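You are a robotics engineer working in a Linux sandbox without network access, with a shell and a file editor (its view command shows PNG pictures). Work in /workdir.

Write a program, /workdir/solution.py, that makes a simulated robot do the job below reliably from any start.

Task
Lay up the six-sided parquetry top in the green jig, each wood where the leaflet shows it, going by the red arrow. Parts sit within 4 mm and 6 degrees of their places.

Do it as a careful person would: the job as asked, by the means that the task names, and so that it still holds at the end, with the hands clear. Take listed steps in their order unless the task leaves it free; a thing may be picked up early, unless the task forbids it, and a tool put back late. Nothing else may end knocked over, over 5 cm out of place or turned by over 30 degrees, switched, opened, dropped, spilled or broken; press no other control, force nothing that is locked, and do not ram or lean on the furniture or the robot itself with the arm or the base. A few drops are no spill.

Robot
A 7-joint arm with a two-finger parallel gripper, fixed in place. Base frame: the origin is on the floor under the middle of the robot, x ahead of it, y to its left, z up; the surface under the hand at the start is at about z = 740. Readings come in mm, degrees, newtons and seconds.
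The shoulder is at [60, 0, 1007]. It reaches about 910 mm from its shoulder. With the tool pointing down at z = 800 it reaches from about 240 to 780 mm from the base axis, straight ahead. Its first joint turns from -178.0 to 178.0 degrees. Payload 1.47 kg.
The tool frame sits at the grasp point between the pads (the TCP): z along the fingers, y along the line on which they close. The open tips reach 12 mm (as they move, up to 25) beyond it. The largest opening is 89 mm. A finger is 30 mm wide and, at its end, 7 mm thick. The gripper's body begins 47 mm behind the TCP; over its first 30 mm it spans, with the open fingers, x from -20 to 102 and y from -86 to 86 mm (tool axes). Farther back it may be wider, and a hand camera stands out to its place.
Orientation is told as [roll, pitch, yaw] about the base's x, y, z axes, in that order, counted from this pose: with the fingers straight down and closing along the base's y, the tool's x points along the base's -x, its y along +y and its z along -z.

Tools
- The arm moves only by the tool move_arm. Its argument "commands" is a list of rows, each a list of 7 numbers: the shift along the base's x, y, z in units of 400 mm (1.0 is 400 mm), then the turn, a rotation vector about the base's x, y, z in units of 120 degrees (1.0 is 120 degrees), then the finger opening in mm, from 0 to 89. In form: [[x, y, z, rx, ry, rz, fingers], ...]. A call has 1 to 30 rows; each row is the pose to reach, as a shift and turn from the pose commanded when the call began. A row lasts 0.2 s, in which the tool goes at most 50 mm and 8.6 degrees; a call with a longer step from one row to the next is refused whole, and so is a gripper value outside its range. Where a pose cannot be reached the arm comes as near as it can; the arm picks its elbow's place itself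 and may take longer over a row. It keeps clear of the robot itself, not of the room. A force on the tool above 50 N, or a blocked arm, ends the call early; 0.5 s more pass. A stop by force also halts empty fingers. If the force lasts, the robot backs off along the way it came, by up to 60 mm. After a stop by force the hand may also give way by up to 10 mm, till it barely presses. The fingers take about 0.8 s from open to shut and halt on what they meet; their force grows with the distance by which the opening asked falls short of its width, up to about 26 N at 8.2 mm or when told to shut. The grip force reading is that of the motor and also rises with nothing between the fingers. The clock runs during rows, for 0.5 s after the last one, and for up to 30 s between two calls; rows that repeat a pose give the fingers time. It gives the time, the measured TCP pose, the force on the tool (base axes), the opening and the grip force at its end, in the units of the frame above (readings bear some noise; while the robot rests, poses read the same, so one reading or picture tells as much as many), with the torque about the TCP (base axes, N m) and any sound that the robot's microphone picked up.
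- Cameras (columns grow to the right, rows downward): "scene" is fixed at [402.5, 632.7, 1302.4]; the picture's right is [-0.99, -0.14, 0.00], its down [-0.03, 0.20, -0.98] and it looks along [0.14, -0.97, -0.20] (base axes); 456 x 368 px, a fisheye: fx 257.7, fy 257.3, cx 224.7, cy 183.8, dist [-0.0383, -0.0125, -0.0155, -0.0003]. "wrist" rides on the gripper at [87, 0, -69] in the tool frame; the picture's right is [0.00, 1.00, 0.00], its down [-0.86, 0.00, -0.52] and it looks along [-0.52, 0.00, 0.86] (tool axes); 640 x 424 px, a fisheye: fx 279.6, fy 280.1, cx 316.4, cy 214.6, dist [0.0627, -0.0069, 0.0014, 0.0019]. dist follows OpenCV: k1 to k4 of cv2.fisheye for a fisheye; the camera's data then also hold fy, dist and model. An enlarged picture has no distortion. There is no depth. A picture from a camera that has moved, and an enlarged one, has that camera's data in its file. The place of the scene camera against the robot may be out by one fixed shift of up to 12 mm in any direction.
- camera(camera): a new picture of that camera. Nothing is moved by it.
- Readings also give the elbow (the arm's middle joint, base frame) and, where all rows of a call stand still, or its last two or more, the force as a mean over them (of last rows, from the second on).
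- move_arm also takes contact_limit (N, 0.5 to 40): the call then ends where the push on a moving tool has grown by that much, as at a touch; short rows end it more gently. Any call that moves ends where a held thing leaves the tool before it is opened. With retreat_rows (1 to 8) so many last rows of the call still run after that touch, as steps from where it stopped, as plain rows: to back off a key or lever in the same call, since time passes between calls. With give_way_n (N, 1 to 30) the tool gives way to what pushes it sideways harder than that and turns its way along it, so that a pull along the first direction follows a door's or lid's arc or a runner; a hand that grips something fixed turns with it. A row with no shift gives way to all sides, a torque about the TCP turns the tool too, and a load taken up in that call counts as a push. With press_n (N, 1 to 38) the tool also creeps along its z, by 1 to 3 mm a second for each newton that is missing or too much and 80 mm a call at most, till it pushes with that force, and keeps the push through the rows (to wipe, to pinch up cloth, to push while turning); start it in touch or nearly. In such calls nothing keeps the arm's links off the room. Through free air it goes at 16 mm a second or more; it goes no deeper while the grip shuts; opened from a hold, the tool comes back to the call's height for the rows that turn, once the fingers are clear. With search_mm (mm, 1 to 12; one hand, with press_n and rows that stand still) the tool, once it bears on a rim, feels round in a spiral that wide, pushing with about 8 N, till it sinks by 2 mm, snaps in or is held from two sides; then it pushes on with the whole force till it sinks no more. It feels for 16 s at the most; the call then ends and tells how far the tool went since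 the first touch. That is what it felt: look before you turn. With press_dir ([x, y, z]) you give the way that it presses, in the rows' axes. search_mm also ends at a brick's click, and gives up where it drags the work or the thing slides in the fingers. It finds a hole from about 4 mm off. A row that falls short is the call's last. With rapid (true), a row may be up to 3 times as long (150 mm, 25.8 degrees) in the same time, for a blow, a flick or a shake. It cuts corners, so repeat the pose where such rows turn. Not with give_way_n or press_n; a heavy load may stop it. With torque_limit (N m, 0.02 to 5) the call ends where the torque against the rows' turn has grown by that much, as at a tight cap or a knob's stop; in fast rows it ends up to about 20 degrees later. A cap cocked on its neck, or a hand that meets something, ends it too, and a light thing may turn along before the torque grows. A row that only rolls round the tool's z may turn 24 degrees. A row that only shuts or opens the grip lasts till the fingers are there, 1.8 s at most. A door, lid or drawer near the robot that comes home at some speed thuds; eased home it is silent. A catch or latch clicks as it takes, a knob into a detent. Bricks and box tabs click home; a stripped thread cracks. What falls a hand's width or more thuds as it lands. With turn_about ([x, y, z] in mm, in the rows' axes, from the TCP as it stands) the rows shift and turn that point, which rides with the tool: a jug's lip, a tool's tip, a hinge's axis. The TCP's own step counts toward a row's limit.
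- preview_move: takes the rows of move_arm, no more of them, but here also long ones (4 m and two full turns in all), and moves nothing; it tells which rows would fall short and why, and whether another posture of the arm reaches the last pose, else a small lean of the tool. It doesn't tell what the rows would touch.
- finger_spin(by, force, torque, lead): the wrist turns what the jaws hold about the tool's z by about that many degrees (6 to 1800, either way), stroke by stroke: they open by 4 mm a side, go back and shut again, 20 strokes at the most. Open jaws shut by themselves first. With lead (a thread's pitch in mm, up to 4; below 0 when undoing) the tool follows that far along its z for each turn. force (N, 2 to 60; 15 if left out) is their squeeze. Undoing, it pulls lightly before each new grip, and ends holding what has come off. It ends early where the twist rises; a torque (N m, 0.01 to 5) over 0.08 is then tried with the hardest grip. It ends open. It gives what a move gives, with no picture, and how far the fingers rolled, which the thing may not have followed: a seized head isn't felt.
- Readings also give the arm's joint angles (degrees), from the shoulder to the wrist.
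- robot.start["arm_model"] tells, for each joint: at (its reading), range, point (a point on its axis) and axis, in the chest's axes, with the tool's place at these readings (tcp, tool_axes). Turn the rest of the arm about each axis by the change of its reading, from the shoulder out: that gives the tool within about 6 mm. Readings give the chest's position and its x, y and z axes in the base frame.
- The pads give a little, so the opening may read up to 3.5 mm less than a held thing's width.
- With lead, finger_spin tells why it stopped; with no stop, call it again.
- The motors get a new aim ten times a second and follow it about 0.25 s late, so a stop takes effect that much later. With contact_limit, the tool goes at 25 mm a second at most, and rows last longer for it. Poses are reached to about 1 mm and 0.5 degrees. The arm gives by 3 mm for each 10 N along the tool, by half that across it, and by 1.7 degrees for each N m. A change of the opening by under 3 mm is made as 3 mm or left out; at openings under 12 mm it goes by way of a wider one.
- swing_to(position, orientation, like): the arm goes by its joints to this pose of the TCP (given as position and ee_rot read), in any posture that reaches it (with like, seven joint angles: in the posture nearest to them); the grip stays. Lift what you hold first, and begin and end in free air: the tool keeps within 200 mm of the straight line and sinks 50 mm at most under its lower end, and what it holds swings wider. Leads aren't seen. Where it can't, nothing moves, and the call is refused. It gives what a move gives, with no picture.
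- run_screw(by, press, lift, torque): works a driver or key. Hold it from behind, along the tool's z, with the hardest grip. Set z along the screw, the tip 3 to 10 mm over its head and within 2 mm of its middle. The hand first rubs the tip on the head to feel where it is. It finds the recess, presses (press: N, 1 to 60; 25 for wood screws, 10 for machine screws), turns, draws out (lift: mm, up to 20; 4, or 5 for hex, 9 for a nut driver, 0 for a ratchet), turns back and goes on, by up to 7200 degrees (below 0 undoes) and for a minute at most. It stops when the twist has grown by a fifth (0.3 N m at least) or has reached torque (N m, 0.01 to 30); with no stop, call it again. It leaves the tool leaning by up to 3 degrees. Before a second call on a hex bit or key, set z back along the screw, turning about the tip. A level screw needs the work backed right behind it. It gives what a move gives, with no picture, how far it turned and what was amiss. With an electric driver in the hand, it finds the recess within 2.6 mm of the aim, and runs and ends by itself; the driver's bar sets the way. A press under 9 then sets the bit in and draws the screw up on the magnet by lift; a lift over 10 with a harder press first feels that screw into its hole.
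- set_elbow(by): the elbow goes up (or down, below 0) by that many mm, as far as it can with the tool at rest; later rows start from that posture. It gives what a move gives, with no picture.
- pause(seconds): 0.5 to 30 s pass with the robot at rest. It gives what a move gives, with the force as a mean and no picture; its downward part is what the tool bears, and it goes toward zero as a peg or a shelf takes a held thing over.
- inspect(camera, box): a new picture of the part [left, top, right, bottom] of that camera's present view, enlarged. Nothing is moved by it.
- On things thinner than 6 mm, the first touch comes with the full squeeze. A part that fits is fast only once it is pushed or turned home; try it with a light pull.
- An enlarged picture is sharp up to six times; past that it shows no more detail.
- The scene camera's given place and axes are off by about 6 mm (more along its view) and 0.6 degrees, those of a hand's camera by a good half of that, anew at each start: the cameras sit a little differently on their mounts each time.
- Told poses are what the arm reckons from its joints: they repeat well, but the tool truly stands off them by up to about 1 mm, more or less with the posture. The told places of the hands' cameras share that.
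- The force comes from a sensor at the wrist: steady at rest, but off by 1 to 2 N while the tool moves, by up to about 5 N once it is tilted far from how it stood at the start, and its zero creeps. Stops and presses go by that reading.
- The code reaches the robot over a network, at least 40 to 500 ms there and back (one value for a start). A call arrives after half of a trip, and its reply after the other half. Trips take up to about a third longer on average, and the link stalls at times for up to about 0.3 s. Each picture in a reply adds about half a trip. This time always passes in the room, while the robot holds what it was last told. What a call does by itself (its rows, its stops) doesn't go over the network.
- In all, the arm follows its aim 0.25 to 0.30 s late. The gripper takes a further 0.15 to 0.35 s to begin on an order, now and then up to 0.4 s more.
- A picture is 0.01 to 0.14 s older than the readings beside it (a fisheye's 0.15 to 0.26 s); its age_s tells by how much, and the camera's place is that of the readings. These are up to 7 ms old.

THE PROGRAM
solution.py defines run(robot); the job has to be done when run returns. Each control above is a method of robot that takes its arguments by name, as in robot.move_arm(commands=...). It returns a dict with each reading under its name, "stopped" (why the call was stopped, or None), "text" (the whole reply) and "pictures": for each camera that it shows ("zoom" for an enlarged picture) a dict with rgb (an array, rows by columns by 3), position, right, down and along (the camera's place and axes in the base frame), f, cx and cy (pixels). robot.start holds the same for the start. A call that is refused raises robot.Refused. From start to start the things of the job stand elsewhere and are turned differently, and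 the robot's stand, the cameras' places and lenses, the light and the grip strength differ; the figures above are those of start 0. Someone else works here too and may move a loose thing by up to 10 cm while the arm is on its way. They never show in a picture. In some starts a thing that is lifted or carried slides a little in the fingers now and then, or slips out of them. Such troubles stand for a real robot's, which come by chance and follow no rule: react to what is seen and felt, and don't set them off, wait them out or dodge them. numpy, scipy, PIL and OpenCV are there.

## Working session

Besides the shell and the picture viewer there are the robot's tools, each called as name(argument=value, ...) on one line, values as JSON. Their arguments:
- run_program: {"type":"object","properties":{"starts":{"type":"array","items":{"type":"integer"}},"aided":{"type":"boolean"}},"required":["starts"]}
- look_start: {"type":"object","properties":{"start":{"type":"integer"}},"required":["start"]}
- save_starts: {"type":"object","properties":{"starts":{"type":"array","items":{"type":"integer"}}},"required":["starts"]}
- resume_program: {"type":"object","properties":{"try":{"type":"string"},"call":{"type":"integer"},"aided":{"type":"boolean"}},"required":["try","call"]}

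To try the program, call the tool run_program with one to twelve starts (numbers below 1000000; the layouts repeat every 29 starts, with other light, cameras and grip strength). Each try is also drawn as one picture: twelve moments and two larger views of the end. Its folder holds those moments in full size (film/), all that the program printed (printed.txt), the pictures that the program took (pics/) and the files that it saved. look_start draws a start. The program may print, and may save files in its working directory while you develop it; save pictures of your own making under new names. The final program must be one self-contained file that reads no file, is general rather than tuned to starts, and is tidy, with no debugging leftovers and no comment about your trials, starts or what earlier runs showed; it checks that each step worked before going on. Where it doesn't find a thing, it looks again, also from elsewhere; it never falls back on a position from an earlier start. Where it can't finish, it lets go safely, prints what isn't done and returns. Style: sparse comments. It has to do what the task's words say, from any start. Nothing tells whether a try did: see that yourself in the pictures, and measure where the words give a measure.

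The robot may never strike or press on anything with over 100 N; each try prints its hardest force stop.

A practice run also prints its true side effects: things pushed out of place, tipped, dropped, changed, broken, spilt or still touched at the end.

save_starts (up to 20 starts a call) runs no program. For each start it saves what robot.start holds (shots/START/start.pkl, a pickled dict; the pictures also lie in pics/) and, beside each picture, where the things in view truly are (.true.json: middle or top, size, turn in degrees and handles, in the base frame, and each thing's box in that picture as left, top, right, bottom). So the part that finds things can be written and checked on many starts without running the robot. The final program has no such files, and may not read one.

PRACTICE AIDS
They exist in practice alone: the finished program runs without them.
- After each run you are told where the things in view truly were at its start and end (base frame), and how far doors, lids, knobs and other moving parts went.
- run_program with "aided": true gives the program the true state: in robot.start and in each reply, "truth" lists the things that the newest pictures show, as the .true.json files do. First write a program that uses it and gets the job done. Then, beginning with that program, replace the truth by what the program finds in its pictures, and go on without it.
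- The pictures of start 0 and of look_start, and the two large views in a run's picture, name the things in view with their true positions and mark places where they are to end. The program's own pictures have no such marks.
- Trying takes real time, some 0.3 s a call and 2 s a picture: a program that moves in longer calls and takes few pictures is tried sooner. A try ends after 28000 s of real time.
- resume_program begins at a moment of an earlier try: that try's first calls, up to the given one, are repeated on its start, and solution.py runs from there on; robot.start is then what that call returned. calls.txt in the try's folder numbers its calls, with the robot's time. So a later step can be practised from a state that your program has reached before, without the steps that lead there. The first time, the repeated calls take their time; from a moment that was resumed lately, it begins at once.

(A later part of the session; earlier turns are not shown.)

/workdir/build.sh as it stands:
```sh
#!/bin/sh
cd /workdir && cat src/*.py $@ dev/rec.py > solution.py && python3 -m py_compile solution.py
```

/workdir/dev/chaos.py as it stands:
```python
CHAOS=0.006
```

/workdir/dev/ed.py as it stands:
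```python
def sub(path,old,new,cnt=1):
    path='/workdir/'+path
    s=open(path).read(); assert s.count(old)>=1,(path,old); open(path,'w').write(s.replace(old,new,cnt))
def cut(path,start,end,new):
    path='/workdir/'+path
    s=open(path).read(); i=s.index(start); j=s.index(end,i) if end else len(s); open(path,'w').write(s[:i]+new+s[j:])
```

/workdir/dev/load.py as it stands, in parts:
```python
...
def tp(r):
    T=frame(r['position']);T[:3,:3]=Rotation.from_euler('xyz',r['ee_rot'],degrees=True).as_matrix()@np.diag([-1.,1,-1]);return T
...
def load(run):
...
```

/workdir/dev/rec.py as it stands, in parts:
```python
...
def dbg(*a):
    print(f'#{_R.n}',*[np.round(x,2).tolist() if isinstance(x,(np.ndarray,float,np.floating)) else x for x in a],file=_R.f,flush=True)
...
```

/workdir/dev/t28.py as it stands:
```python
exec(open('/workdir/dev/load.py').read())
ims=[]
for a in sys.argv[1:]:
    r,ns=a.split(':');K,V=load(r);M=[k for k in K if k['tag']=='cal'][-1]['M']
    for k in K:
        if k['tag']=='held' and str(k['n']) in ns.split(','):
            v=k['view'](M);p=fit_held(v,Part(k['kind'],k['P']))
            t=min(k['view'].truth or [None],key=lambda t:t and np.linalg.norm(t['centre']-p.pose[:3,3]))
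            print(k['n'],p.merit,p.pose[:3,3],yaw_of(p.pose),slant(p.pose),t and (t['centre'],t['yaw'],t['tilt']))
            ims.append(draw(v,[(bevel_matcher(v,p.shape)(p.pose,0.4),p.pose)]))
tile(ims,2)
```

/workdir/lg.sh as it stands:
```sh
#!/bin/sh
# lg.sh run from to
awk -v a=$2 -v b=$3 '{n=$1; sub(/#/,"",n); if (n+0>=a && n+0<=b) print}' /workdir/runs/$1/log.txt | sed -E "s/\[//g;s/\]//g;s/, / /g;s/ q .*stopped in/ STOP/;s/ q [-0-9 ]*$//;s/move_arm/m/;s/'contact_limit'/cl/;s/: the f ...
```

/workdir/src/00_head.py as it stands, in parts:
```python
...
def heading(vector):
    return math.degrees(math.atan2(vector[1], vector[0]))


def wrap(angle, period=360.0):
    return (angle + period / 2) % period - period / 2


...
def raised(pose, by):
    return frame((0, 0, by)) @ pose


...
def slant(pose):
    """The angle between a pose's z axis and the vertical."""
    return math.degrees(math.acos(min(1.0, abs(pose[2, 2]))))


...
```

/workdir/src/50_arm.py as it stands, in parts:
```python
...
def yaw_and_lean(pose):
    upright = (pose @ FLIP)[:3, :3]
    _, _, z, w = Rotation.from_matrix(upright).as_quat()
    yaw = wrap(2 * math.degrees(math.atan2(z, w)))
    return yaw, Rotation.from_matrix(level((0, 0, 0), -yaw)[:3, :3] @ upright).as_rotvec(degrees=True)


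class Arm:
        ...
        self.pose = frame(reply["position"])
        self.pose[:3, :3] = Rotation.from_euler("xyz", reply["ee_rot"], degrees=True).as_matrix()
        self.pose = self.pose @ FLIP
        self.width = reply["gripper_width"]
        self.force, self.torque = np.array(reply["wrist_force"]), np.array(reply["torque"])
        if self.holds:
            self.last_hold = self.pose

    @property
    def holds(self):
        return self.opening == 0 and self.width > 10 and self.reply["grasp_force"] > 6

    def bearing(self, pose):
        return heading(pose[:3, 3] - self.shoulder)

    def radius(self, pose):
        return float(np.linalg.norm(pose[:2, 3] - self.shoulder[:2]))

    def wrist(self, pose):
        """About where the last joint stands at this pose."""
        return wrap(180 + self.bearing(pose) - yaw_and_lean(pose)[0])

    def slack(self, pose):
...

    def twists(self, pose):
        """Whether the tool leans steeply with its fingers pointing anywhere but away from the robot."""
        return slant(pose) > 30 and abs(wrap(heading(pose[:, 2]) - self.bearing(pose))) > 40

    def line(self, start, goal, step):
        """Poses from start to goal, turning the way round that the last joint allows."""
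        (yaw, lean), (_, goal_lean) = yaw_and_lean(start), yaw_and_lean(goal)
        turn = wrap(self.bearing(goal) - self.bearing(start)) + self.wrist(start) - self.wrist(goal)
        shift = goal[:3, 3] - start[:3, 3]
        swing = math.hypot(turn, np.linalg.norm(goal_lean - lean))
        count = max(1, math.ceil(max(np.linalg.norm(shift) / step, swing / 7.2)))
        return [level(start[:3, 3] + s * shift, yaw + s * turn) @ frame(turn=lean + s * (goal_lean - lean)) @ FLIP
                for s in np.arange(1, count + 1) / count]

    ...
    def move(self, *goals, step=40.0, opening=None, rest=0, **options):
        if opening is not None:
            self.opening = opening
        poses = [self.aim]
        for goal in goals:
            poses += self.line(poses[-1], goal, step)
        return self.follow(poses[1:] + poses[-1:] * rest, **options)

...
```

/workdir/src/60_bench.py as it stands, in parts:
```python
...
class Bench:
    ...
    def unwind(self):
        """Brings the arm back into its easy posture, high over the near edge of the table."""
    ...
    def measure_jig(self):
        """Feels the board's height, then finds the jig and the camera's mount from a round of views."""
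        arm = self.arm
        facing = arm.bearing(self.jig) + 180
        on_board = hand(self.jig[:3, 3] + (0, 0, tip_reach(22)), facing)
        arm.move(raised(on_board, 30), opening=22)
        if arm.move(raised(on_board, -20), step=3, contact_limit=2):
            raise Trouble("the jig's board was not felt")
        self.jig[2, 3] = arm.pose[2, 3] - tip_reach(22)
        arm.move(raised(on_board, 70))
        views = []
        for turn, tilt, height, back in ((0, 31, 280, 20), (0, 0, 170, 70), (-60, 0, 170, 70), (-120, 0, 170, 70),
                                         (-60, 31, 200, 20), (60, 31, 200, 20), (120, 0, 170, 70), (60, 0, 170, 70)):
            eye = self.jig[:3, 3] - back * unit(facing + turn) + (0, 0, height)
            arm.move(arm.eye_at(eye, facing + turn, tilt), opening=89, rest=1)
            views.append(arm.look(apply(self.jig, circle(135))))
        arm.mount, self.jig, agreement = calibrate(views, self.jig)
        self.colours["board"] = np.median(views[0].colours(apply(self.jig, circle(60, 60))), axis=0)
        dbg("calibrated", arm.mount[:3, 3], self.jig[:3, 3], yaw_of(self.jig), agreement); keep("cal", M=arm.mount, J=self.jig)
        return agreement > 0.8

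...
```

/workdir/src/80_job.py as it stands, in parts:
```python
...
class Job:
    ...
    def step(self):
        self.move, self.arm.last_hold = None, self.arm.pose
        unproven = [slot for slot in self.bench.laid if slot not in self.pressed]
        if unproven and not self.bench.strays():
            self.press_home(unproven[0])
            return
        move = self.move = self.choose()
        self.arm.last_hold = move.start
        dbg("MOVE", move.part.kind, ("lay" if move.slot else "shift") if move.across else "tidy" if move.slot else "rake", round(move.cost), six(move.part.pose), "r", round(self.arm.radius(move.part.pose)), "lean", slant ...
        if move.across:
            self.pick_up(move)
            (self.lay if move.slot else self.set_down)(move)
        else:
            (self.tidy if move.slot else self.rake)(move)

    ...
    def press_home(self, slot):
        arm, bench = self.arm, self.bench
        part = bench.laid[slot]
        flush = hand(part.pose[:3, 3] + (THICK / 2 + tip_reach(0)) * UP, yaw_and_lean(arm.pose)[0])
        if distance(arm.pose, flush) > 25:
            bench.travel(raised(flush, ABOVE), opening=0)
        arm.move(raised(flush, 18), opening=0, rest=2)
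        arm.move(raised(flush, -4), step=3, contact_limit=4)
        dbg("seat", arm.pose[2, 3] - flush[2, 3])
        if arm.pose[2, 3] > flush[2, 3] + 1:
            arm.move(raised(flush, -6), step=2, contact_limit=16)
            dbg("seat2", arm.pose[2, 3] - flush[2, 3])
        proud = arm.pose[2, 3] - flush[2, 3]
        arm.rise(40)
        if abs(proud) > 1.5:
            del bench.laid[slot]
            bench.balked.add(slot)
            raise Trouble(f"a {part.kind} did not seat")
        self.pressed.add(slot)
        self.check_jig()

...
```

```bash
cd /workdir && grep -E "MOVE|held|seat| in " runs/016_start100/log.txt | grep '^#' | head -36 | cut -c1-150; python3 - <<'EOF'
exec(open('/workdir/dev/load.py').read())
K,V=load('016_start100')
for n in sorted(V):
    if 70<n<290 and V[n].truth:
        print(n,[(t['centre'],t['yaw']) for t in V[n].truth if t['tilt']>100],end='; ')
print([t for t in V[82].truth if t['tilt']>100])
EOF
python3 dev/t28.py 016_start100:82,127,172,192
```

```text
#36 MOVE strip shift 69 [79.69, 458.87, 750.7, 86.45, 29.5, 29.5] r 459 lean 0.0 open 34.0
#57 MOVE strip shift 71 [98.09, 529.41, 751.45, 2.34, 126.21, 126.21] r 531 lean 0.0 open 34.0
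#75 MOVE strip lay 15 [58.87, 568.88, 750.7, 0.0, 0.0, -141.6] r 569 lean 0.0 open 35.5
#82 held [-1.33, 0.3, 2.94, 0.12, -0.05, 0.11] 0.9
#85 in [0.42, -1.14, 2.89] [0.08, 0.23, -0.21] [-1.6, -3.6, 4.6] [-0.04, 0.06, 0.07]
#90 seat -2.4
#91 TROUBLE a strip did not seat
#104 MOVE strip shift 29 [322.24, 528.23, 759.7, 0.0, 0.0, 165.27] r 590 lean 0.0 open 35.5
#120 MOVE strip lay 14 [97.51, 540.47, 750.7, 0.0, -0.0, 165.21] r 542 lean 0.0 open 35.5
#127 held [-2.2, 0.29, 2.66, 0.25, -0.04, -0.06] 0.92
#130 in [0.54, 0.25, 0.26] [-0.19, -0.11, 0.06] [0.0, 0.1, -0.4] [0.07, 0.0, 0.02]
#135 seat -1.6
#136 TROUBLE a strip did not seat
#149 MOVE strip shift 25 [277.52, 355.53, 759.7, -0.0, 0.0, -15.22] r 417 lean 0.0 open 35.5
#165 MOVE strip lay 15 [572.45, 111.29, 750.7, -0.0, -0.0, 105.4] r 524 lean 0.0 open 35.5
#172 held [-0.63, 0.34, -0.84, 0.33, 0.15, 0.11] 0.9
#175 in [0.22, -0.02, 0.86] [-0.2, -0.1, -0.14] [-0.1, -0.3, -0.5] [0.03, 0.0, 0.0]
#180 seat 0.4
#185 MOVE strip lay 18 [256.72, 660.33, 750.7, 0.0, -0.0, -42.53] r 689 lean 0.0 open 35.5
#192 held [-1.07, 0.17, -0.24, -0.04, 0.11, 0.23] 0.93
#195 in [-0.37, -0.29, 0.57] [-0.16, -0.04, -0.15] [0.1, -0.1, -0.3] [0.02, 0.03, 0.0]
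#200 seat 0.3
#205 MOVE strip lay 18 [613.47, 414.9, 750.7, -0.0, 0.0, 147.3] r 692 lean 0.0 open 35.5
#212 held [-0.39, 0.24, -0.9, 0.19, -0.0, 0.08] 0.89
#215 in [0.08, -0.37, 0.72] [-0.0, -0.01, 0.1] [0.2, -0.4, -0.3] [0.06, 0.04, 0.0]
#220 seat 0.0
#225 MOVE strip lay 18 [98.24, 540.28, 750.7, 0.0, -0.0, -15.26] r 542 lean 0.0 open 35.5
#232 held [-0.07, 0.24, -0.56, 0.05, 0.27, 0.21] 0.89
#235 in [0.12, 0.54, -0.02] [0.0, -0.18, 0.07] [0.0, -0.5, -0.5] [0.07, 0.01, -0.01]
#240 seat 0.0
#245 MOVE strip lay 20 [422.72, 575.37, 750.7, -0.0, -0.0, 150.98] r 680 lean 0.0 open 35.5
#252 held [-0.53, 0.08, -0.92, -0.3, -0.18, -0.0] 0.89
#255 in [0.58, 0.03, 0.53] [0.15, -0.16, -0.12] [-0.1, -0.4, -0.5] [0.06, -0.01, -0.01]
#260 seat 0.3
#265 MOVE strip lay 28 [681.13, 325.27, 750.7, 0.0, 0.0, -146.99] r 701 lean 0.0 open 35.5
#272 held [0.12, 0.23, -0.95, -0.1, 0.46, 0.02] 0.9
71 [([59.0, 569.0, 750.0], 39.0)]; 73 [([59.0, 569.0, 750.0], 39.0)]; 75 [([59.0, 569.0, 750.0], 39.0)]; 82 [([322.0, 530.0, 792.0], -15.0)]; 83 [([322.0, 530.0, 792.0], -15.0)]; 95 [([323.0, 528.0, 759.0], -15.0)]; 97 [([323.0, 528.0, 759.0], -15.0)]; 99 [([323.0, 528.0, 759.0], -15.0)]; 101 [([323.0, 528.0, 759.0], -15.0)]; 103 [([323.0, 528.0, 759.0], -15.0)]; 116 [([100.0, 541.0, 750.0], -15.0)]; 118 [([100.0, 541.0, 750.0], -15.0)]; 120 [([100.0, 541.0, 750.0], -15.0)]; 127 [([274.0, 357.0, 792.0], 165.0)]; 128 [([274.0, 357.0, 792.0], 165.0)]; 139 [([277.0, 356.0, 759.0], 165.0)]; 141 [([277.0, 356.0, 759.0], 165.0)]; 143 [([277.0, 356.0, 759.0], 165.0)]; 146 [([277.0, 356.0, 759.0], 165.0)]; 148 [([277.0, 356.0, 759.0], 165.0)]; 161 [([99.0, 540.0, 750.0], 165.0)]; 163 [([99.0, 540.0, 750.0], 165.0)]; 165 [([99.0, 540.0, 750.0], 165.0)]; 172 [([99.0, 540.0, 750.0], 165.0)]; 173 [([99.0, 540.0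, 750.0], 165.0)]; 183 [([99.0, 540.0, 750.0], 165.0)]; 185 [([99.0, 540.0, 750.0], 165.0)]; 192 [([99.0, 540.0, 750.0], 165.0)]; 193 [([99.0, 540.0, 750.0], 165.0)]; 203 [([99.0, 540.0, 750.0], 165.0)]; 205 [([99.0, 540.0, 750.0], 165.0)]; 212 [([99.0, 540.0, 750.0], 165.0)]; 213 [([99.0, 540.0, 750.0], 165.0)]; 223 [([99.0, 540.0, 750.0], 165.0)]; 225 [([99.0, 540.0, 750.0], 165.0)]; 232 [([277.0, 357.0, 794.0], 165.0)]; 233 [([277.0, 357.0, 794.0], 165.0)]; 243 [([278.0, 356.0, 759.0], 165.0)]; 245 [([278.0, 356.0, 759.0], 165.0)]; 252 [([278.0, 356.0, 759.0], 165.0)]; 253 [([278.0, 356.0, 759.0], 165.0)]; 263 [([277.0, 356.0, 759.0], 165.0)]; 265 [([277.0, 356.0, 759.0], 165.0)]; 272 [([277.0, 356.0, 759.0], 165.0)]; 273 [([277.0, 356.0, 759.0], 165.0)]; 283 [([277.0, 356.0, 759.0], 165.0)]; 285 [([277.0, 356.0, 759.0], 165.0)]; [{'name': 'mitred border strip', 'centre': [322.0, 530.0, 792.0], 'size': [115.0, 22.0, 20.0], 'yaw': -15.0, 'tilt': 179, 'foot_top_z': [782.0, 803.0]}]
82 0.9043064084396158 [321.79 528.76 790.75] 164.68588321719943 0.27150957250413577 ([322.0, 530.0, 792.0], -15.0, 179)
127 0.9141473783656118 [274.28 356.15 791.28] -15.028007457064618 0.18719098511411095 ([274.0, 357.0, 792.0], 165.0, 179)
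172 0.8963549047394112 [322.22 528.48 794.56] 164.79581178391854 0.3169301988944861 ([323.0, 528.0, 793.0], 165.0, 0)
192 0.918123130215714 [236.43 504.7  794.1 ] -135.12937580425066 0.12872479950413893 ([237.0, 504.0, 793.0], -135.0, 0)
```

View /tmp/a.png

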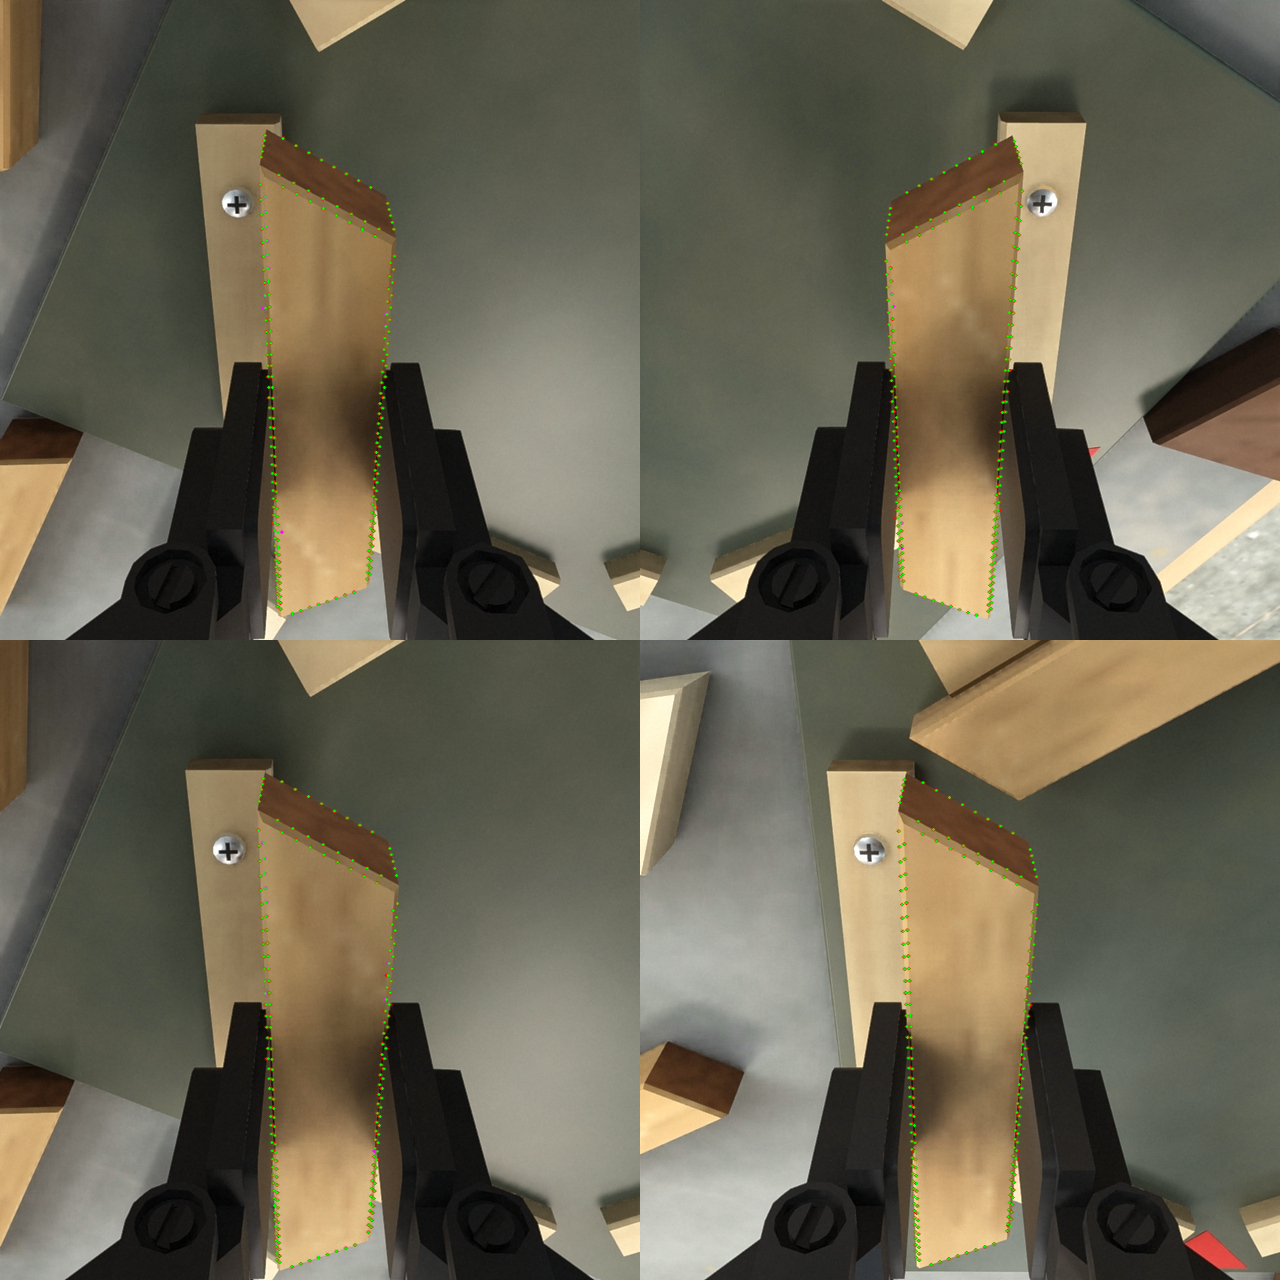

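```bash
cd /workdir && for n in 4 38 59 77 90 122 135 167 180 240; do grep -E "^ +$n " runs/016_start100/log.txt | sed -E "s/\[//g;s/\]//g;s/, / /g;s/move_arm/m/;s/'contact_limit'/cl/;s/^ +//; s/ T [-0-9. ]* w/ w/" | cut -c1-150; done; ./lg.sh 016_start100 57 63;  ./lg.sh 016_start100 149 160
```

```text
4 m 17 {cl: 2} 9.1 301.0 439.1 774.9 0.0 0.0 -118.8 F -0.2 -0.6 0.8 w 21.6 0.1 q 40 25 21 121 -15 37 10 stopped in row 12: the force on the tool chang
38 m 6 {cl: 4} 81.3 79.9 459.0 778.6 0.1 0.0 -142.3 F 0.0 -0.3 0.2 w 34.0 0.0 q 66 18 21 131 -12 33 58 
59 m 6 {cl: 4} 127.2 97.1 529.6 779.4 -0.2 0.1 178.0 F -0.1 -0.1 0.1 w 34.4 0.1 q -61 -32 145 113 27 42 70 
77 m 6 {cl: 4} 166.5 59.3 569.4 776.3 0.1 0.0 -141.5 F -0.2 0.0 0.0 w 36.0 0.1 q -57 -41 142 103 32 48 31 
90 m 8 {cl: 4} 190.2 323.2 528.5 791.5 0.0 0.2 165.0 F -0.4 -0.4 0.7 w 0.0 20.1 q -77 -48 130 96 42 57 53 stopped in row 8: the force on the tool chan
122 m 6 {cl: 4} 254.5 97.0 540.6 776.2 0.0 0.0 -14.9 F -0.2 -0.4 0.1 w 35.6 0.0 q -69 -32 153 111 21 42 -93 
135 m 8 {cl: 4} 281.3 276.9 356.5 792.3 0.1 0.1 165.0 F -0.3 -0.6 1.1 w 0.0 19.5 q -52 -24 113 138 36 39 48 stopped in row 8: the force on the tool ch
167 m 6 {cl: 4} 346.1 572.8 111.6 775.6 -0.1 0.2 105.6 F 0.1 -0.4 0.1 w 36.0 0.0 q 1 27 12 116 -9 38 93 
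180 m 8 {cl: 4} 371.5 322.7 529.1 794.3 -0.2 0.0 165.1 F -0.2 -0.7 0.4 w 0.0 18.6 q 39 39 29 97 -23 50 93 stopped in row 8: the force on the tool chan
240 m 8 {cl: 4} 486.5 276.5 356.3 793.9 0.1 -0.2 165.4 F -0.5 -0.3 0.6 w 0.0 20.1 q 20 10 38 139 -12 33 82 stopped in row 8: the force on the tool cha
57 m 14  123.3 98.3 529.8 839.4 0.0 -0.3 177.9 F -0.1 -0.2 0.3 T 0.03 0.0 -0.01 w 34.4 0.0
#57 MOVE strip shift 71 98.09 529.41 751.45 2.34 126.21 126.21 r 531 lean 0.0 open 34.0
58 m 4  125.2 98.8 529.0 808.1 0.0 -0.3 178.0 F -0.4 -0.1 -0.1 T 0.01 -0.04 0.0 w 34.4 0.1
59 m 6 {cl: 4} 127.2 97.1 529.6 779.4 -0.2 0.1 178.0 F -0.1 -0.1 0.1 T 0.0 -0.01 0.0 w 34.4 0.1
60 m 2  129.4 97.1 529.6 779.7 -0.2 0.2 178.0 F -0.3 -0.2 0.8 T 0.02 -0.05 0.0 w 20.0 24.6
61 m 3  130.9 97.2 528.5 826.3 -0.2 0.1 178.0 F -0.3 -0.3 -0.1 T 0.04 -0.03 0.0 w 20.0 24.5
#62 CHAOS 6 21
62 m 21  137.2 92.9 527.3 847.7 21.2 0.2 -129.0 F -0.3 -0.3 0.2 T 0.05 -0.02 0.01 w 0.0 19.6 q -61 -33 148 97 0 67 38 chaos
#62 TROUBLE a part slipped out of the fingers
63 m 2  138.6 92.5 527.2 890.0 21.1 0.3 -128.9 F -0.5 -0.2 0.2 T 0.05 -0.04 0.02 w 0.0 19.8
149 m 12  308.2 277.1 355.5 845.2 0.1 0.0 164.6 F 0.1 -0.1 -0.1 T 0.01 0.02 0.0 w 35.2 0.0
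#149 MOVE strip shift 25 277.52 355.53 759.7 -0.0 0.0 -15.22 r 417 lean 0.0 open 35.5
150 m 4  309.9 277.4 356.1 812.2 0.1 0.0 164.7 F -0.3 -0.5 -0.1 T 0.08 -0.04 0.01 w 35.2 0.1
151 m 6 {cl: 4} 312.1 278.2 355.1 784.4 0.2 0.0 164.7 F -0.4 -0.2 0.0 T 0.04 -0.05 0.0 w 35.2 0.1
152 m 2  313.7 277.8 355.7 785.1 0.0 0.0 164.9 F 1.2 1.5 0.0 T 0.12 -0.07 0.12 w 21.6 25.4
153 m 3  315.3 277.4 355.4 823.4 0.1 0.0 164.7 F -0.1 -0.5 -0.6 T 0.07 0.0 0.0 w 21.6 25.0
154 m 9  318.0 100.9 539.4 821.7 -0.1 -0.1 164.7 F 0.0 -0.3 -0.8 T 0.06 -0.01 0.02 w 21.6 24.9
155 m 2  319.4 99.2 540.4 802.0 -0.2 -0.1 164.8 F 0.0 -0.3 -0.5 T 0.05 0.0 0.01 w 21.6 25.1
156 m 7 {cl: 3} 322.0 99.6 539.8 776.3 -0.2 -0.1 164.8 F -0.3 -0.2 0.1 T 0.03 -0.02 0.0 w 21.6 25.1 STOP row 7
157 m 2  323.7 99.7 539.9 776.3 0.1 0.3 164.8 F -0.2 -0.3 -0.1 T 0.04 -0.03 0.0 w 25.6 0.0
158 m 1  324.9 99.8 539.6 780.6 0.1 0.3 164.8 F -0.3 -0.2 -0.3 T 0.03 -0.05 0.0 w 25.6 0.0
159 m 3  326.5 99.9 539.1 840.0 0.1 0.3 164.8 F 0.1 -0.3 -0.5 T 0.05 0.03 0.0 w 25.6 0.0
160 m 16  330.7 99.7 509.4 908.7 0.1 19.8 -93.9 F -0.4 -0.3 0.1 T 0.04 -0.04 -0.01 w 88.4 0.1
```

```bash
cd /workdir && cat > dev/q1.py <<'EOF'
import glob,re,sys,math,numpy as np
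np.set_printoptions(suppress=True,precision=1,linewidth=200)
for d in sorted(glob.glob('/workdir/runs/'+sys.argv[1]+'*')):
    R=[];off=None;offs=[]
    for l in open(d+'/log.txt'):
        m=re.search(r'(\[[^\[]*\]) (\[[^\[]*\]) F .* q (\[.*?\])',l)
        if m:
            p,q=eval(m.group(1)),eval(m.group(3));off=(q[0]-math.degrees(math.atan2(p[1],p[0]))+180)%360-180;offs.append(off)
        if re.match(r'#\d+ seat ',l): R.append((off,float(l.split()[2])))
    R=np.array(R);near=abs(R[:,0])<45
    print(d[-11:],'cal',np.round(offs[2:12]).astype(int),'far %d'%(~near).sum(),'near',*( [R[near,1].min(),R[near,1].max()] if near.any() else []),'far',*([R[~near,1].min(),R[~near,1].max()] if (~near).any() else []))
EOF
python3 dev/q1.py 01[346]
```

```text
013_start58 cal [-25 -26 -13 -26 -26 -25 -19  74  97  92] far 14 near -0.2 0.4 far -1.1 -0.0
013_start59 cal [28 30 17 30 27 27 33 77 99 95] far 9 near -0.1 0.3 far -0.3 0.1
013_start60 cal [-29 -28 -12 -26 -38 -45 -43  60  84  76] far 3 near -0.3 0.1 far 0.1 0.2
013_start61 cal [23 24 13 26 22 22 27 73 94 90] far 4 near -0.2 0.2 far -0.3 0.2
013_start63 cal [-18 -20 -18 -22 -16  -9   1 -86 -65 -66] far 8 near -0.3 0.1 far -0.2 0.1
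013_start64 cal [-18 -20 -17 -22 -17 -10   0 -87 -65 -67] far 14 near 0.0 0.3 far 0.0 0.3
013_start65 cal [ 29  31  26  32  38  46  66 -87 -65 -67] far 1 near -0.1 0.2 far -0.1 -0.1
013_start66 cal [-20 -23 -18 -26 -19 -11  -2 -87 -65 -67] far 18 near far 0.6 1.1
013_start70 cal [-23 -25 -12 -25 -26 -25 -17  75  97  92] far 0 near -0.2 0.2 far
013_start71 cal [-16 -18 -18 -21 -15  -7   2 -81 -60 -60] far 15 near -0.3 0.0 far 0.0 0.3
013_start72 cal [28 28 12 26 17 11 19 63 86 78] far 14 near -0.1 0.1 far -1.0 -0.1
013_start73 cal [-27 -28 -15 -28 -29 -28 -21  72  94  89] far 8 near -0.0 0.2 far -0.3 0.2
014_start74 cal [-25 -27 -14 -28 -28 -25 -17  79 100  96] far 13 near -0.2 0.0 far -0.4 0.3
014_start75 cal [-27 -29 -14 -29 -29 -26 -18 -23  13  31] far 17 near 0.1 0.1 far -0.1 0.4
014_start76 cal [-18 -20 -26 -23 -13  -5   6 -76 -54 -54] far 4 near -0.3 0.0 far -0.3 0.0
014_start79 cal [-27 -29 -18 -30 -28 -23 -19  76  99  95] far 12 near 0.1 0.3 far -0.1 0.4
014_start80 cal [-25 -27 -21 -30 -23 -15 -10 -93 -70 -72] far 17 near 0.1 0.1 far -0.1 0.4
014_start81 cal [-17 -19 -13 -22 -18 -12  -3 -91 -70 -73] far 11 near 0.0 0.2 far -0.4 0.4
014_start82 cal [-17 -19 -24 -22 -14  -4   6 -77 -55 -55] far 4 near -0.5 0.2 far -0.6 -0.2
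014_start83 cal [-25 -27 -14 -27 -28 -27 -19  75  98  92] far 12 near -0.1 0.2 far -0.2 0.4
014_start84 cal [-18 -20 -26 -22 -13  -4   7 -76 -54 -54] far 2 near -0.3 0.4 far 0.5 0.5
014_start85 cal [-28 -28 -11 -27 -33 -40 -40  67  90  83] far 18 near far -0.5 0.1
014_start86 cal [-18 -21 -19 -24 -17 -11  -1 -85 -64 -65] far 5 near -0.1 0.2 far -0.4 -0.2
16_start100 cal [-16 -18 -16 -20 -13  -6   4 -83 -61 -61] far 3 near 0.0 0.4 far -2.4 0.0
16_start103 cal [-25 -27 -15 -28 -28 -24 -16  79 100  96] far 3 near -0.3 0.1 far -0.1 0.0
16_start104 cal [-26 -28 -15 -28 -28 -25 -17  78 101  96] far 1 near -0.4 0.5 far -0.1 -0.1
16_start108 cal [ -30  -33  -20  -33  -31  -26  -23 -104  -81  -85] far 0 near 0.0 0.3 far
16_start110 cal [-18 -20 -15 -23 -18 -11  -2 -90 -67 -70] far 14 near -0.1 0.0 far -0.4 0.3
16_start114 cal [-24 -24 -10 -24 -31 -37 -36  66  89  82] far 2 near -0.2 0.2 far -0.0 0.1
016_start87 cal [-24 -25 -13 -26 -26 -24 -16  76  99  94] far 0 near -0.3 0.1 far
016_start88 cal [-24 -25 -13 -26 -27 -23 -16  76  98  93] far 1 near -0.1 0.3 far 0.2 0.2
016_start90 cal [-28 -30 -17 -30 -31 -29 -22 -12  16  32] far 4 near -0.1 0.2 far -0.2 0.2
016_start92 cal [-17 -19 -16 -22 -16  -8   2 -86 -65 -67] far 0 near -0.3 0.1 far
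016_start95 cal [-20 -23 -19 -26 -19 -11  -3 -87 -65 -67] far 0 near -0.0 0.3 far
016_start97 cal [-30 -30 -14 -29 -39 -43 -41 -16  14  30] far 0 near -0.3 0.2 far
```

```bash
cd /workdir && python3 - <<'EOF'
exec(open('dev/ed.py').read())
sub('src/50_arm.py','''    def bearing(self, pose):
''','''    @property
    def wound(self):
        """Whether the first joint has drifted far from the tool's bearing, which shifts the told poses."""
        return abs(wrap(self.reply["joint angles"][0] - self.bearing(self.pose))) > 45

    def bearing(self, pose):
''')
sub('src/60_bench.py','''(-60, 31, 200, 20), (60, 31, 200, 20), (120, 0, 170, 70), (60, 0, 170, 70)):''','''(-60, 31, 200, 20), (60, 0, 170, 70), (120, 0, 170, 70), (60, 31, 200, 20)):''')
sub('src/80_job.py','''        self.move, self.arm.last_hold = None, self.arm.pose
''','''        self.move, self.arm.last_hold = None, self.arm.pose
        if self.arm.wound:
            dbg("WOUND")
            self.bench.unwind()
''')
sub('src/80_job.py','''arm.move(raised(flush, -4), step=3, contact_limit=4)''','''arm.move(raised(flush, -7), step=3, contact_limit=4)''')
sub('src/80_job.py','''        if abs(proud) > 1.5:''','''        if not -4 < proud < 1.5:''')
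EOF
for r in 87 88 90 97; do grep -E " q \[" runs/016_start$r/log.txt | python3 -c "
import sys,re
for l in sys.stdin:
    q=eval(re.search(r' q (\[.*?\])',l).group(1))
    if abs(q[4])>110: print(l.split()[0],end=' ')
print()"; done; ./lg.sh 016_start88 40 47;  grep -E "^ +(4[0-7]) " runs/016_start88/log.txt | grep -oE "q \[.*\]"; grep -hE "TROUBLE" runs/016*/log.txt | cut -d' ' -f3- | sort | uniq -c; grep -c UNWIND runs/016*/log.txt | tr '\n' ' '
```

```text
40 41 42 43 44 45 46 67 72 
41 42 43 44 45 46 47 62 63 64 65 66 67 
16 18 20 41 42 43 44 45 46 60 61 62 63 64 65 
16 18 20 63 64 65 66 67 84 85 86 87 88 89 368 369 370 459 460 461 462 463 464 
40 m 3  83.9 560.1 -173.6 825.9 0.2 -0.1 144.6 F 0.1 -0.1 -0.3 T 0.01 0.01 -0.01 w 21.6 27.5
41 m 19  89.5 437.2 -277.9 818.7 55.2 -0.4 -95.2 F 0.1 0.5 -1.0 T -0.05 -0.06 -0.05 w 21.6 28.0
42 m 2  90.8 437.2 -278.0 795.3 54.9 0.2 -95.3 F 0.3 0.0 -0.5 T -0.01 -0.01 0.01 w 21.6 27.5
43 m 7 {cl: 3} 93.9 437.7 -277.9 769.8 55.0 0.1 -95.8 F 0.1 0.2 2.1 T -0.03 -0.07 0.0 w 21.6 27.9
44 m 2  95.6 437.9 -277.9 769.9 54.6 0.3 -95.8 F 0.1 0.5 2.5 T -0.01 -0.01 -0.01 w 24.3 0.0
45 m 4  97.9 428.3 -276.9 772.8 54.5 0.3 -95.8 F 0.3 0.2 -0.3 T -0.03 -0.02 -0.04 w 24.3 0.1
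46 m 3  99.3 428.5 -277.1 833.6 54.6 0.3 -95.8 F 0.2 0.4 -0.6 T -0.05 -0.07 -0.05 w 24.3 0.1
47 set_elbow 0 {'by': 300} 100.5 428.7 -277.1 833.0 54.5 0.3 -95.8 F 0.4 0.4 -0.1 T -0.05 0.01 -0.06 w 24.3 0.1
q [-155, -31, 132, 112, 30, 50, -4]
q [-134, -111, 102, 156, 167, 110, -176]
q [-132, -112, 106, 155, 171, 108, -175]
q [-131, -113, 111, 154, 176, 105, -176]
q [-131, -113, 111, 153, 175, 105, -175]
q [-131, -113, 111, 155, 175, 107, -176]
q [-135, -110, 98, 158, 163, 112, -175]
q [-135, -110, 98, 158, 163, 112, -175]
     36 a part slipped out of the fingers
      2 a strip did not seat
      2 the fingers met something on the way down
      3 the grip missed
      1 x3 the grip missed
runs/016_start100/log.txt:0 runs/016_start103/log.txt:0 runs/016_start104/log.txt:0 runs/016_start108/log.txt:0 runs/016_start110/log.txt:0 runs/016_start114/log.txt:0 runs/016_start87/log.txt:0 runs/016_start88/log.txt:0 runs/016_start90/log.txt:0 runs/016_start92/log.txt:0 runs/016_start95/log.txt:0 runs/016_start97/log.txt:0 
```

```bash
cd /workdir && cat > dev/q5.py <<'EOF'
exec(open('/workdir/dev/load.py').read())
import re
R=[]
for d in sorted(glob.glob('/workdir/runs/'+sys.argv[1]+'*')):
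    for l in open(d+'/log.txt'):
        m=re.search(r'(\[[^\[]*\]) (\[[^\[]*\]) F .* q (\[.*?\])',l)
        if m and ("limit': 3" in l or "limit': 4" in l):
            T=tp(dict(position=eval(m.group(1)),ee_rot=eval(m.group(2))));q=eval(m.group(3))
            if slant(T)>float(sys.argv[2]):
                b=heading(T[:3,3]-(60,0,0));wr=wrap(180+b-yaw_and_lean(T)[0])
                R.append((abs(wrap(heading(T[:,2])-b)),slant(T),np.linalg.norm(T[:2,3]-(60,0)),wr,*q,int(d.split('start')[1]),int(l.split()[0])))
print(np.array(sorted(R)).round().astype(int))
EOF
python3 dev/q5.py 01[346] 45; python3 -c "
import pickle;s=pickle.load(open('/workdir/shots/0/start.pkl','rb'));print(s['arm_model']['range'])"
```

```text
[[   0   54  863 ...  -17   79  280]
 [   0   55  487 ...  -55  103   64]
 [   0   54  862 ...  -16  108  218]
 ...
 [ 156   58  489 ... -106   73   85]
 [ 160   58  481 ...  -93   73  398]
 [ 176   58  455 ... -105   58  379]]
[[-175.0, 175.0], [-116.0, 118.0], [-175.0, 175.0], [-3.0, 181.0], [-175.0, 175.0], [-95.0, 178.0], [-175.0, 175.0]]
```

```bash
cd /workdir && sed -i 's/^R=\[\]/R=[];np.set_printoptions(threshold=99999)/; s/print(np.array(sorted(R))/print(np.array(sorted(R))[::2]/' dev/q5.py; python3 dev/q5.py 01[346] 45
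```

```text
[[   0   54  863    0  -36   81   -4   45   22    0  -17   79  280]
 [   0   54  862    0  -36   80   -3   46   21    0  -16  108  218]
 [   2   55  519   88   29   69   61  144   17  -66   26  100   43]
 [   7   55  588   98    2   56   43  128   26  -60   50  114   80]
 [   9   58  564   99   38   54  -58  126  176   28  -34   58   42]
 [  11   55  541 -101   46   65  -55  135  -27  -73  -40   95   43]
 [  18   58  595  107   56   54   30  122   36  -63   61   65   54]
 [  19   58  516  109   72   50   32  138   35  -73   69   71   42]
 [  22   55  515 -112   -8   70   65  129 -163   16   -5   95  315]
 [  23   55  607  -67   64   33    1  117 -132   31   63   92   79]
 [  23   55  463   67 -148  -23  134  148  138   51  -62  110   43]
 [  24   55  572   66 -100  -46  125  128  136   57  -40   83   61]
 [  27   50  848  -27   -3   90   56   42  -35   21  -35   84  613]
 [  27   55  563  117   44   71  -61  115  156    6   13   87   42]
 [  29   54  855  -29   54   85   40   41    6   18  -61   84  269]
 [  30   55  552  -60 -110  -53  141  134   38  -32  -62   97   43]
 [  30   55  469   59  -71   20   23  142  127   37  -77   88   64]
 [  31   55  469 -120 -131 -113  111  154  176  105 -176   88   43]
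 [  31   55  490   59  -34   21  -19  140  126   46  -65   90   43]
 [  32   55  481   58   32   27   43  138  124   28  -82   76   61]
 [  34   55  471 -123 -130 -115  109  153  175  110 -176   75  102]
 [  34   55  583   56 -154  -40  138  123  123   57  -47  103   43]
 [  35   55  465 -124 -129 -116  107  154  175  113 -176   75   61]
 [  36   55  476   54 -158  -47  113  145  128   78  -49   75  147]
 [  38   58  426  -52   -8   25   53  151 -119   67   66   73   66]
 [  38   58  426  -52  121   63  -55  157   31  -22  -24   73  104]
 [  39   55  545 -129  -44   68   60  107 -176  -10    4  108   44]
 [  41   58  521  -49  -44  -32  144  130 -105   32   71   71   99]
 [  44   55  547  -46    1   38   44  126 -113   65   52   79  100]
 [  45   55  585  -45   53   72  -59  123   34   -1  -34   80   62]
 [  46   55  420  -44  157  -30 -120  149 -111   72   63   82   61]
 [  50   58  584   40   87   44  -40  116  108   71  -50   64   42]
 [  52   55  478   38 -164  -51  114  136  113   89  -55   75   42]
 [  53   58  583  -37   -2   36   -8  114  -89   48   54   70   85]
 [  54   55  568 -144   40   68   41   85 -149  -36  -24   86  100]
 [  56   58  486  -35  167  -49 -118  132 -110   91   57   73  176]
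 [  57   58  498 -147  -44   53   -9  109  -93  -65  -69   59   42]
 [ 121   55  513  -31 -166  -91   95   69  102  139  -73   81   80]
 [ 123   58  498   33 -107  -69  133   75    2   91   38   60   42]
 [ 131   55  549  -41  -22   80  -24   32   52  120  -59   80   42]
 [ 141   58  477  -51   19   62   -9   64   29  110  -71   73  440]
 [ 141   58  476  -51  169  -72 -134   65  -10  105  -46   73  417]
 [ 146   58  494  -56  -69   79   49   49  -16  115  -48   61   47]
 [ 148   58  500  -58  172  -90 -107   37  -38  124  -44   73  263]
 [ 160   58  481  -70   38   86  -63   36   63  136  -93   73  398]]
```

```bash
cd /workdir && python3 - <<'EOF'
exec(open('dev/ed.py').read())
cut('src/50_arm.py','    def twists(self, pose):','    def line(','''    def twists(self, pose):
        """Whether a steep lean might drive the last joint to its stop."""
        return slant(pose) > 30 and abs(self.wrist(pose)) > 75

''')
EOF
./lg.sh 016_start110 281 287; ./lg.sh 016_start97 110 116; grep -E "STRAY" runs/016*/log.txt | awk '{print $4}' | sort -n | tr '\n' ' '; grep -E "MOVE.*(rake|shift)" runs/016*/log.txt | awk '$5>90' | cut -c6-170
```

```text
281 m 4  475.0 441.7 267.3 886.6 0.3 14.9 -60.2 F 0.3 0.1 -0.3 T 0.0 0.04 -0.04 w 88.8 0.1
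282 inspect 164 9 465 308 
#282 sight 269 1.0
#282 LAID s-0.6,0.2,0.4:0.6:0.9 s-0.0,0.0,-0.1:0.7:0.9 s-0.5,-0.1,-0.2:0.7:0.8 s-0.2,-0.3,0.1:0.6:0.9 s-0.0,-0.1,-0.3:0.6:1.0 s0.3,0.1,-0.2:0.6:0.9 m1.1,-0.4,0.6:0.8:0.9 
283 m 25  481.6 278.6 -54.1 834.1 -0.2 -9.8 133.8 F 0.3 0.1 -0.2 T 0.0 0.05 -0.04 w 80.1 0.1
284 camera  
#284 MOVE maple shift 16 275.85 -51.59 750.3 -0.0 -0.0 104.01 r 222 lean 10.0 open 52.4
285 m 4  484.1 279.1 -55.1 802.4 -0.1 -9.9 134.0 F 0.2 0.0 -0.2 T 0.0 0.03 -0.04 w 51.9 0.0
286 m 6 {cl: 4} 485.9 279.0 -54.7 784.6 0.0 -9.9 133.9 F -0.3 0.3 1.2 T -0.04 0.05 -0.05 w 51.9 0.4 STOP row 6
#286 TROUBLE the fingers met something on the way down
287 m 3  487.2 278.5 -54.8 845.0 -0.2 -9.8 134.0 F 0.2 0.1 -0.1 T -0.02 0.02 -0.04 w 51.9 0.0
110 m 4  220.9 405.0 -75.2 896.8 -0.3 15.1 120.0 F 0.7 0.1 -0.3 T -0.03 0.12 -0.03 w 88.8 0.0
111 inspect 163 9 465 310 
#111 sight 461 0.96
#111 LAID s-0.3,-0.1,0.1:0.6:0.9
112 m 12  224.8 609.0 200.8 835.1 0.0 -0.3 -163.6 F 0.5 0.2 -0.5 T -0.03 0.08 0.01 w 79.9 0.0
113 camera  
#113 MOVE strip lay 15 607.98 199.89 750.2 -0.0 0.0 15.87 r 583 lean 0.0 open 35.5
114 m 4  227.7 607.9 199.3 803.5 0.0 -0.3 -164.1 F 0.7 -0.2 -0.4 T 0.03 0.11 0.0 w 35.6 0.2
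115 m 6 {cl: 4} 229.6 607.5 200.5 785.1 0.1 0.1 -164.1 F 0.1 -0.1 0.4 T -0.05 0.08 0.0 w 35.9 0.5 STOP row 6
#115 TROUBLE the fingers met something on the way down
116 m 3  231.0 607.8 199.8 844.4 0.0 0.2 -164.1 F 0.4 -0.2 -0.4 T 0.02 0.07 0.01 w 35.6 0.2
0.66 0.72 0.72 0.73 0.73 0.73 0.73 0.74 0.76 0.77 0.77 0.77 0.77 0.77 0.77 0.78 0.78 0.79 0.79 0.8 0.8 0.8 0.8 0.8 0.81 0.81 0.81 0.81 0.81 0.81 0.81 0.82 0.82 0.83 0.83 0.84 0.84 0.84 0.84 0.84 0.84 0.84 0.84 0.85 0.85 0.85 0.85 0.86 0.86 0.87 0.88 0.88 0.88 0.88 0.89 0.9 
```

```bash
cd /workdir && cat > dev/fin.py <<'EOF'
import glob,sys,re,numpy as np
for d in sorted(glob.glob('/workdir/runs/'+sys.argv[1]+'*')):
    L=[l for l in open(d+'/log.txt') if ' LAID ' in l]
    P=lambda l:(np.array([[float(x) for x in q.split(':')[0][1:].split(',')] for q in l.split()[2:]]),np.array([q[0]=='s' for q in l.split()[2:]]))
    a,s=P(L[-1])
    worst=max(abs(b[t,0]).max() for b,t in (P(l) for l in L if len(l.split())>2))
    print(d[-12:],len(a),'strip x',a[s,0].tolist(),'worst ever',worst,'maxloz %.1f'%np.hypot(a[~s,0],a[~s,1]).max(),'ang %.1f'%abs(a[:,2]).max())
EOF
python3 dev/fin.py 016; ./build.sh dev/chaos.py
```

```text
016_start100 18 strip x [0.1, 0.3, -0.3, -0.4, 0.4, 0.1] worst ever 1.2 maxloz 1.8 ang 0.9
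016_start103 18 strip x [-0.1, -0.7, -0.2, -0.1, -0.3, -0.1] worst ever 0.9 maxloz 1.3 ang 1.1
016_start104 18 strip x [0.0, 0.4, 0.2, -0.2, 0.4, 0.8] worst ever 1.6 maxloz 1.4 ang 0.6
016_start108 18 strip x [-0.0, -0.2, -0.2, -0.3, -0.5, -0.4] worst ever 0.9 maxloz 1.3 ang 0.7
016_start110 18 strip x [-0.3, -0.3, -0.3, -0.1, -0.3, 0.4] worst ever 1.1 maxloz 1.0 ang 1.5
016_start114 18 strip x [-0.4, 0.2, -0.2, -0.2, -0.4, 0.4] worst ever 0.8 maxloz 1.2 ang 0.9
/016_start87 18 strip x [-0.0, 0.0, -0.3, -0.0, -0.3, 0.3] worst ever 0.7 maxloz 0.8 ang 0.8
/016_start88 18 strip x [0.1, -0.0, 0.2, 0.0, 0.3, 0.2] worst ever 0.6 maxloz 0.9 ang 0.8
/016_start90 18 strip x [0.3, -0.4, -0.3, -0.1, -0.3, -0.3] worst ever 1.4 maxloz 1.0 ang 0.8
/016_start92 18 strip x [-0.8, -0.1, -0.7, 0.4, -0.3, -0.3] worst ever 1.1 maxloz 1.1 ang 0.7
/016_start95 18 strip x [-0.1, -0.5, -0.0, -0.0, -0.1, -0.2] worst ever 0.6 maxloz 1.4 ang 0.6
/016_start97 18 strip x [-0.4, -0.6, -0.3, -0.5, -0.2, -0.0] worst ever 1.1 maxloz 1.0 ang 0.7
```

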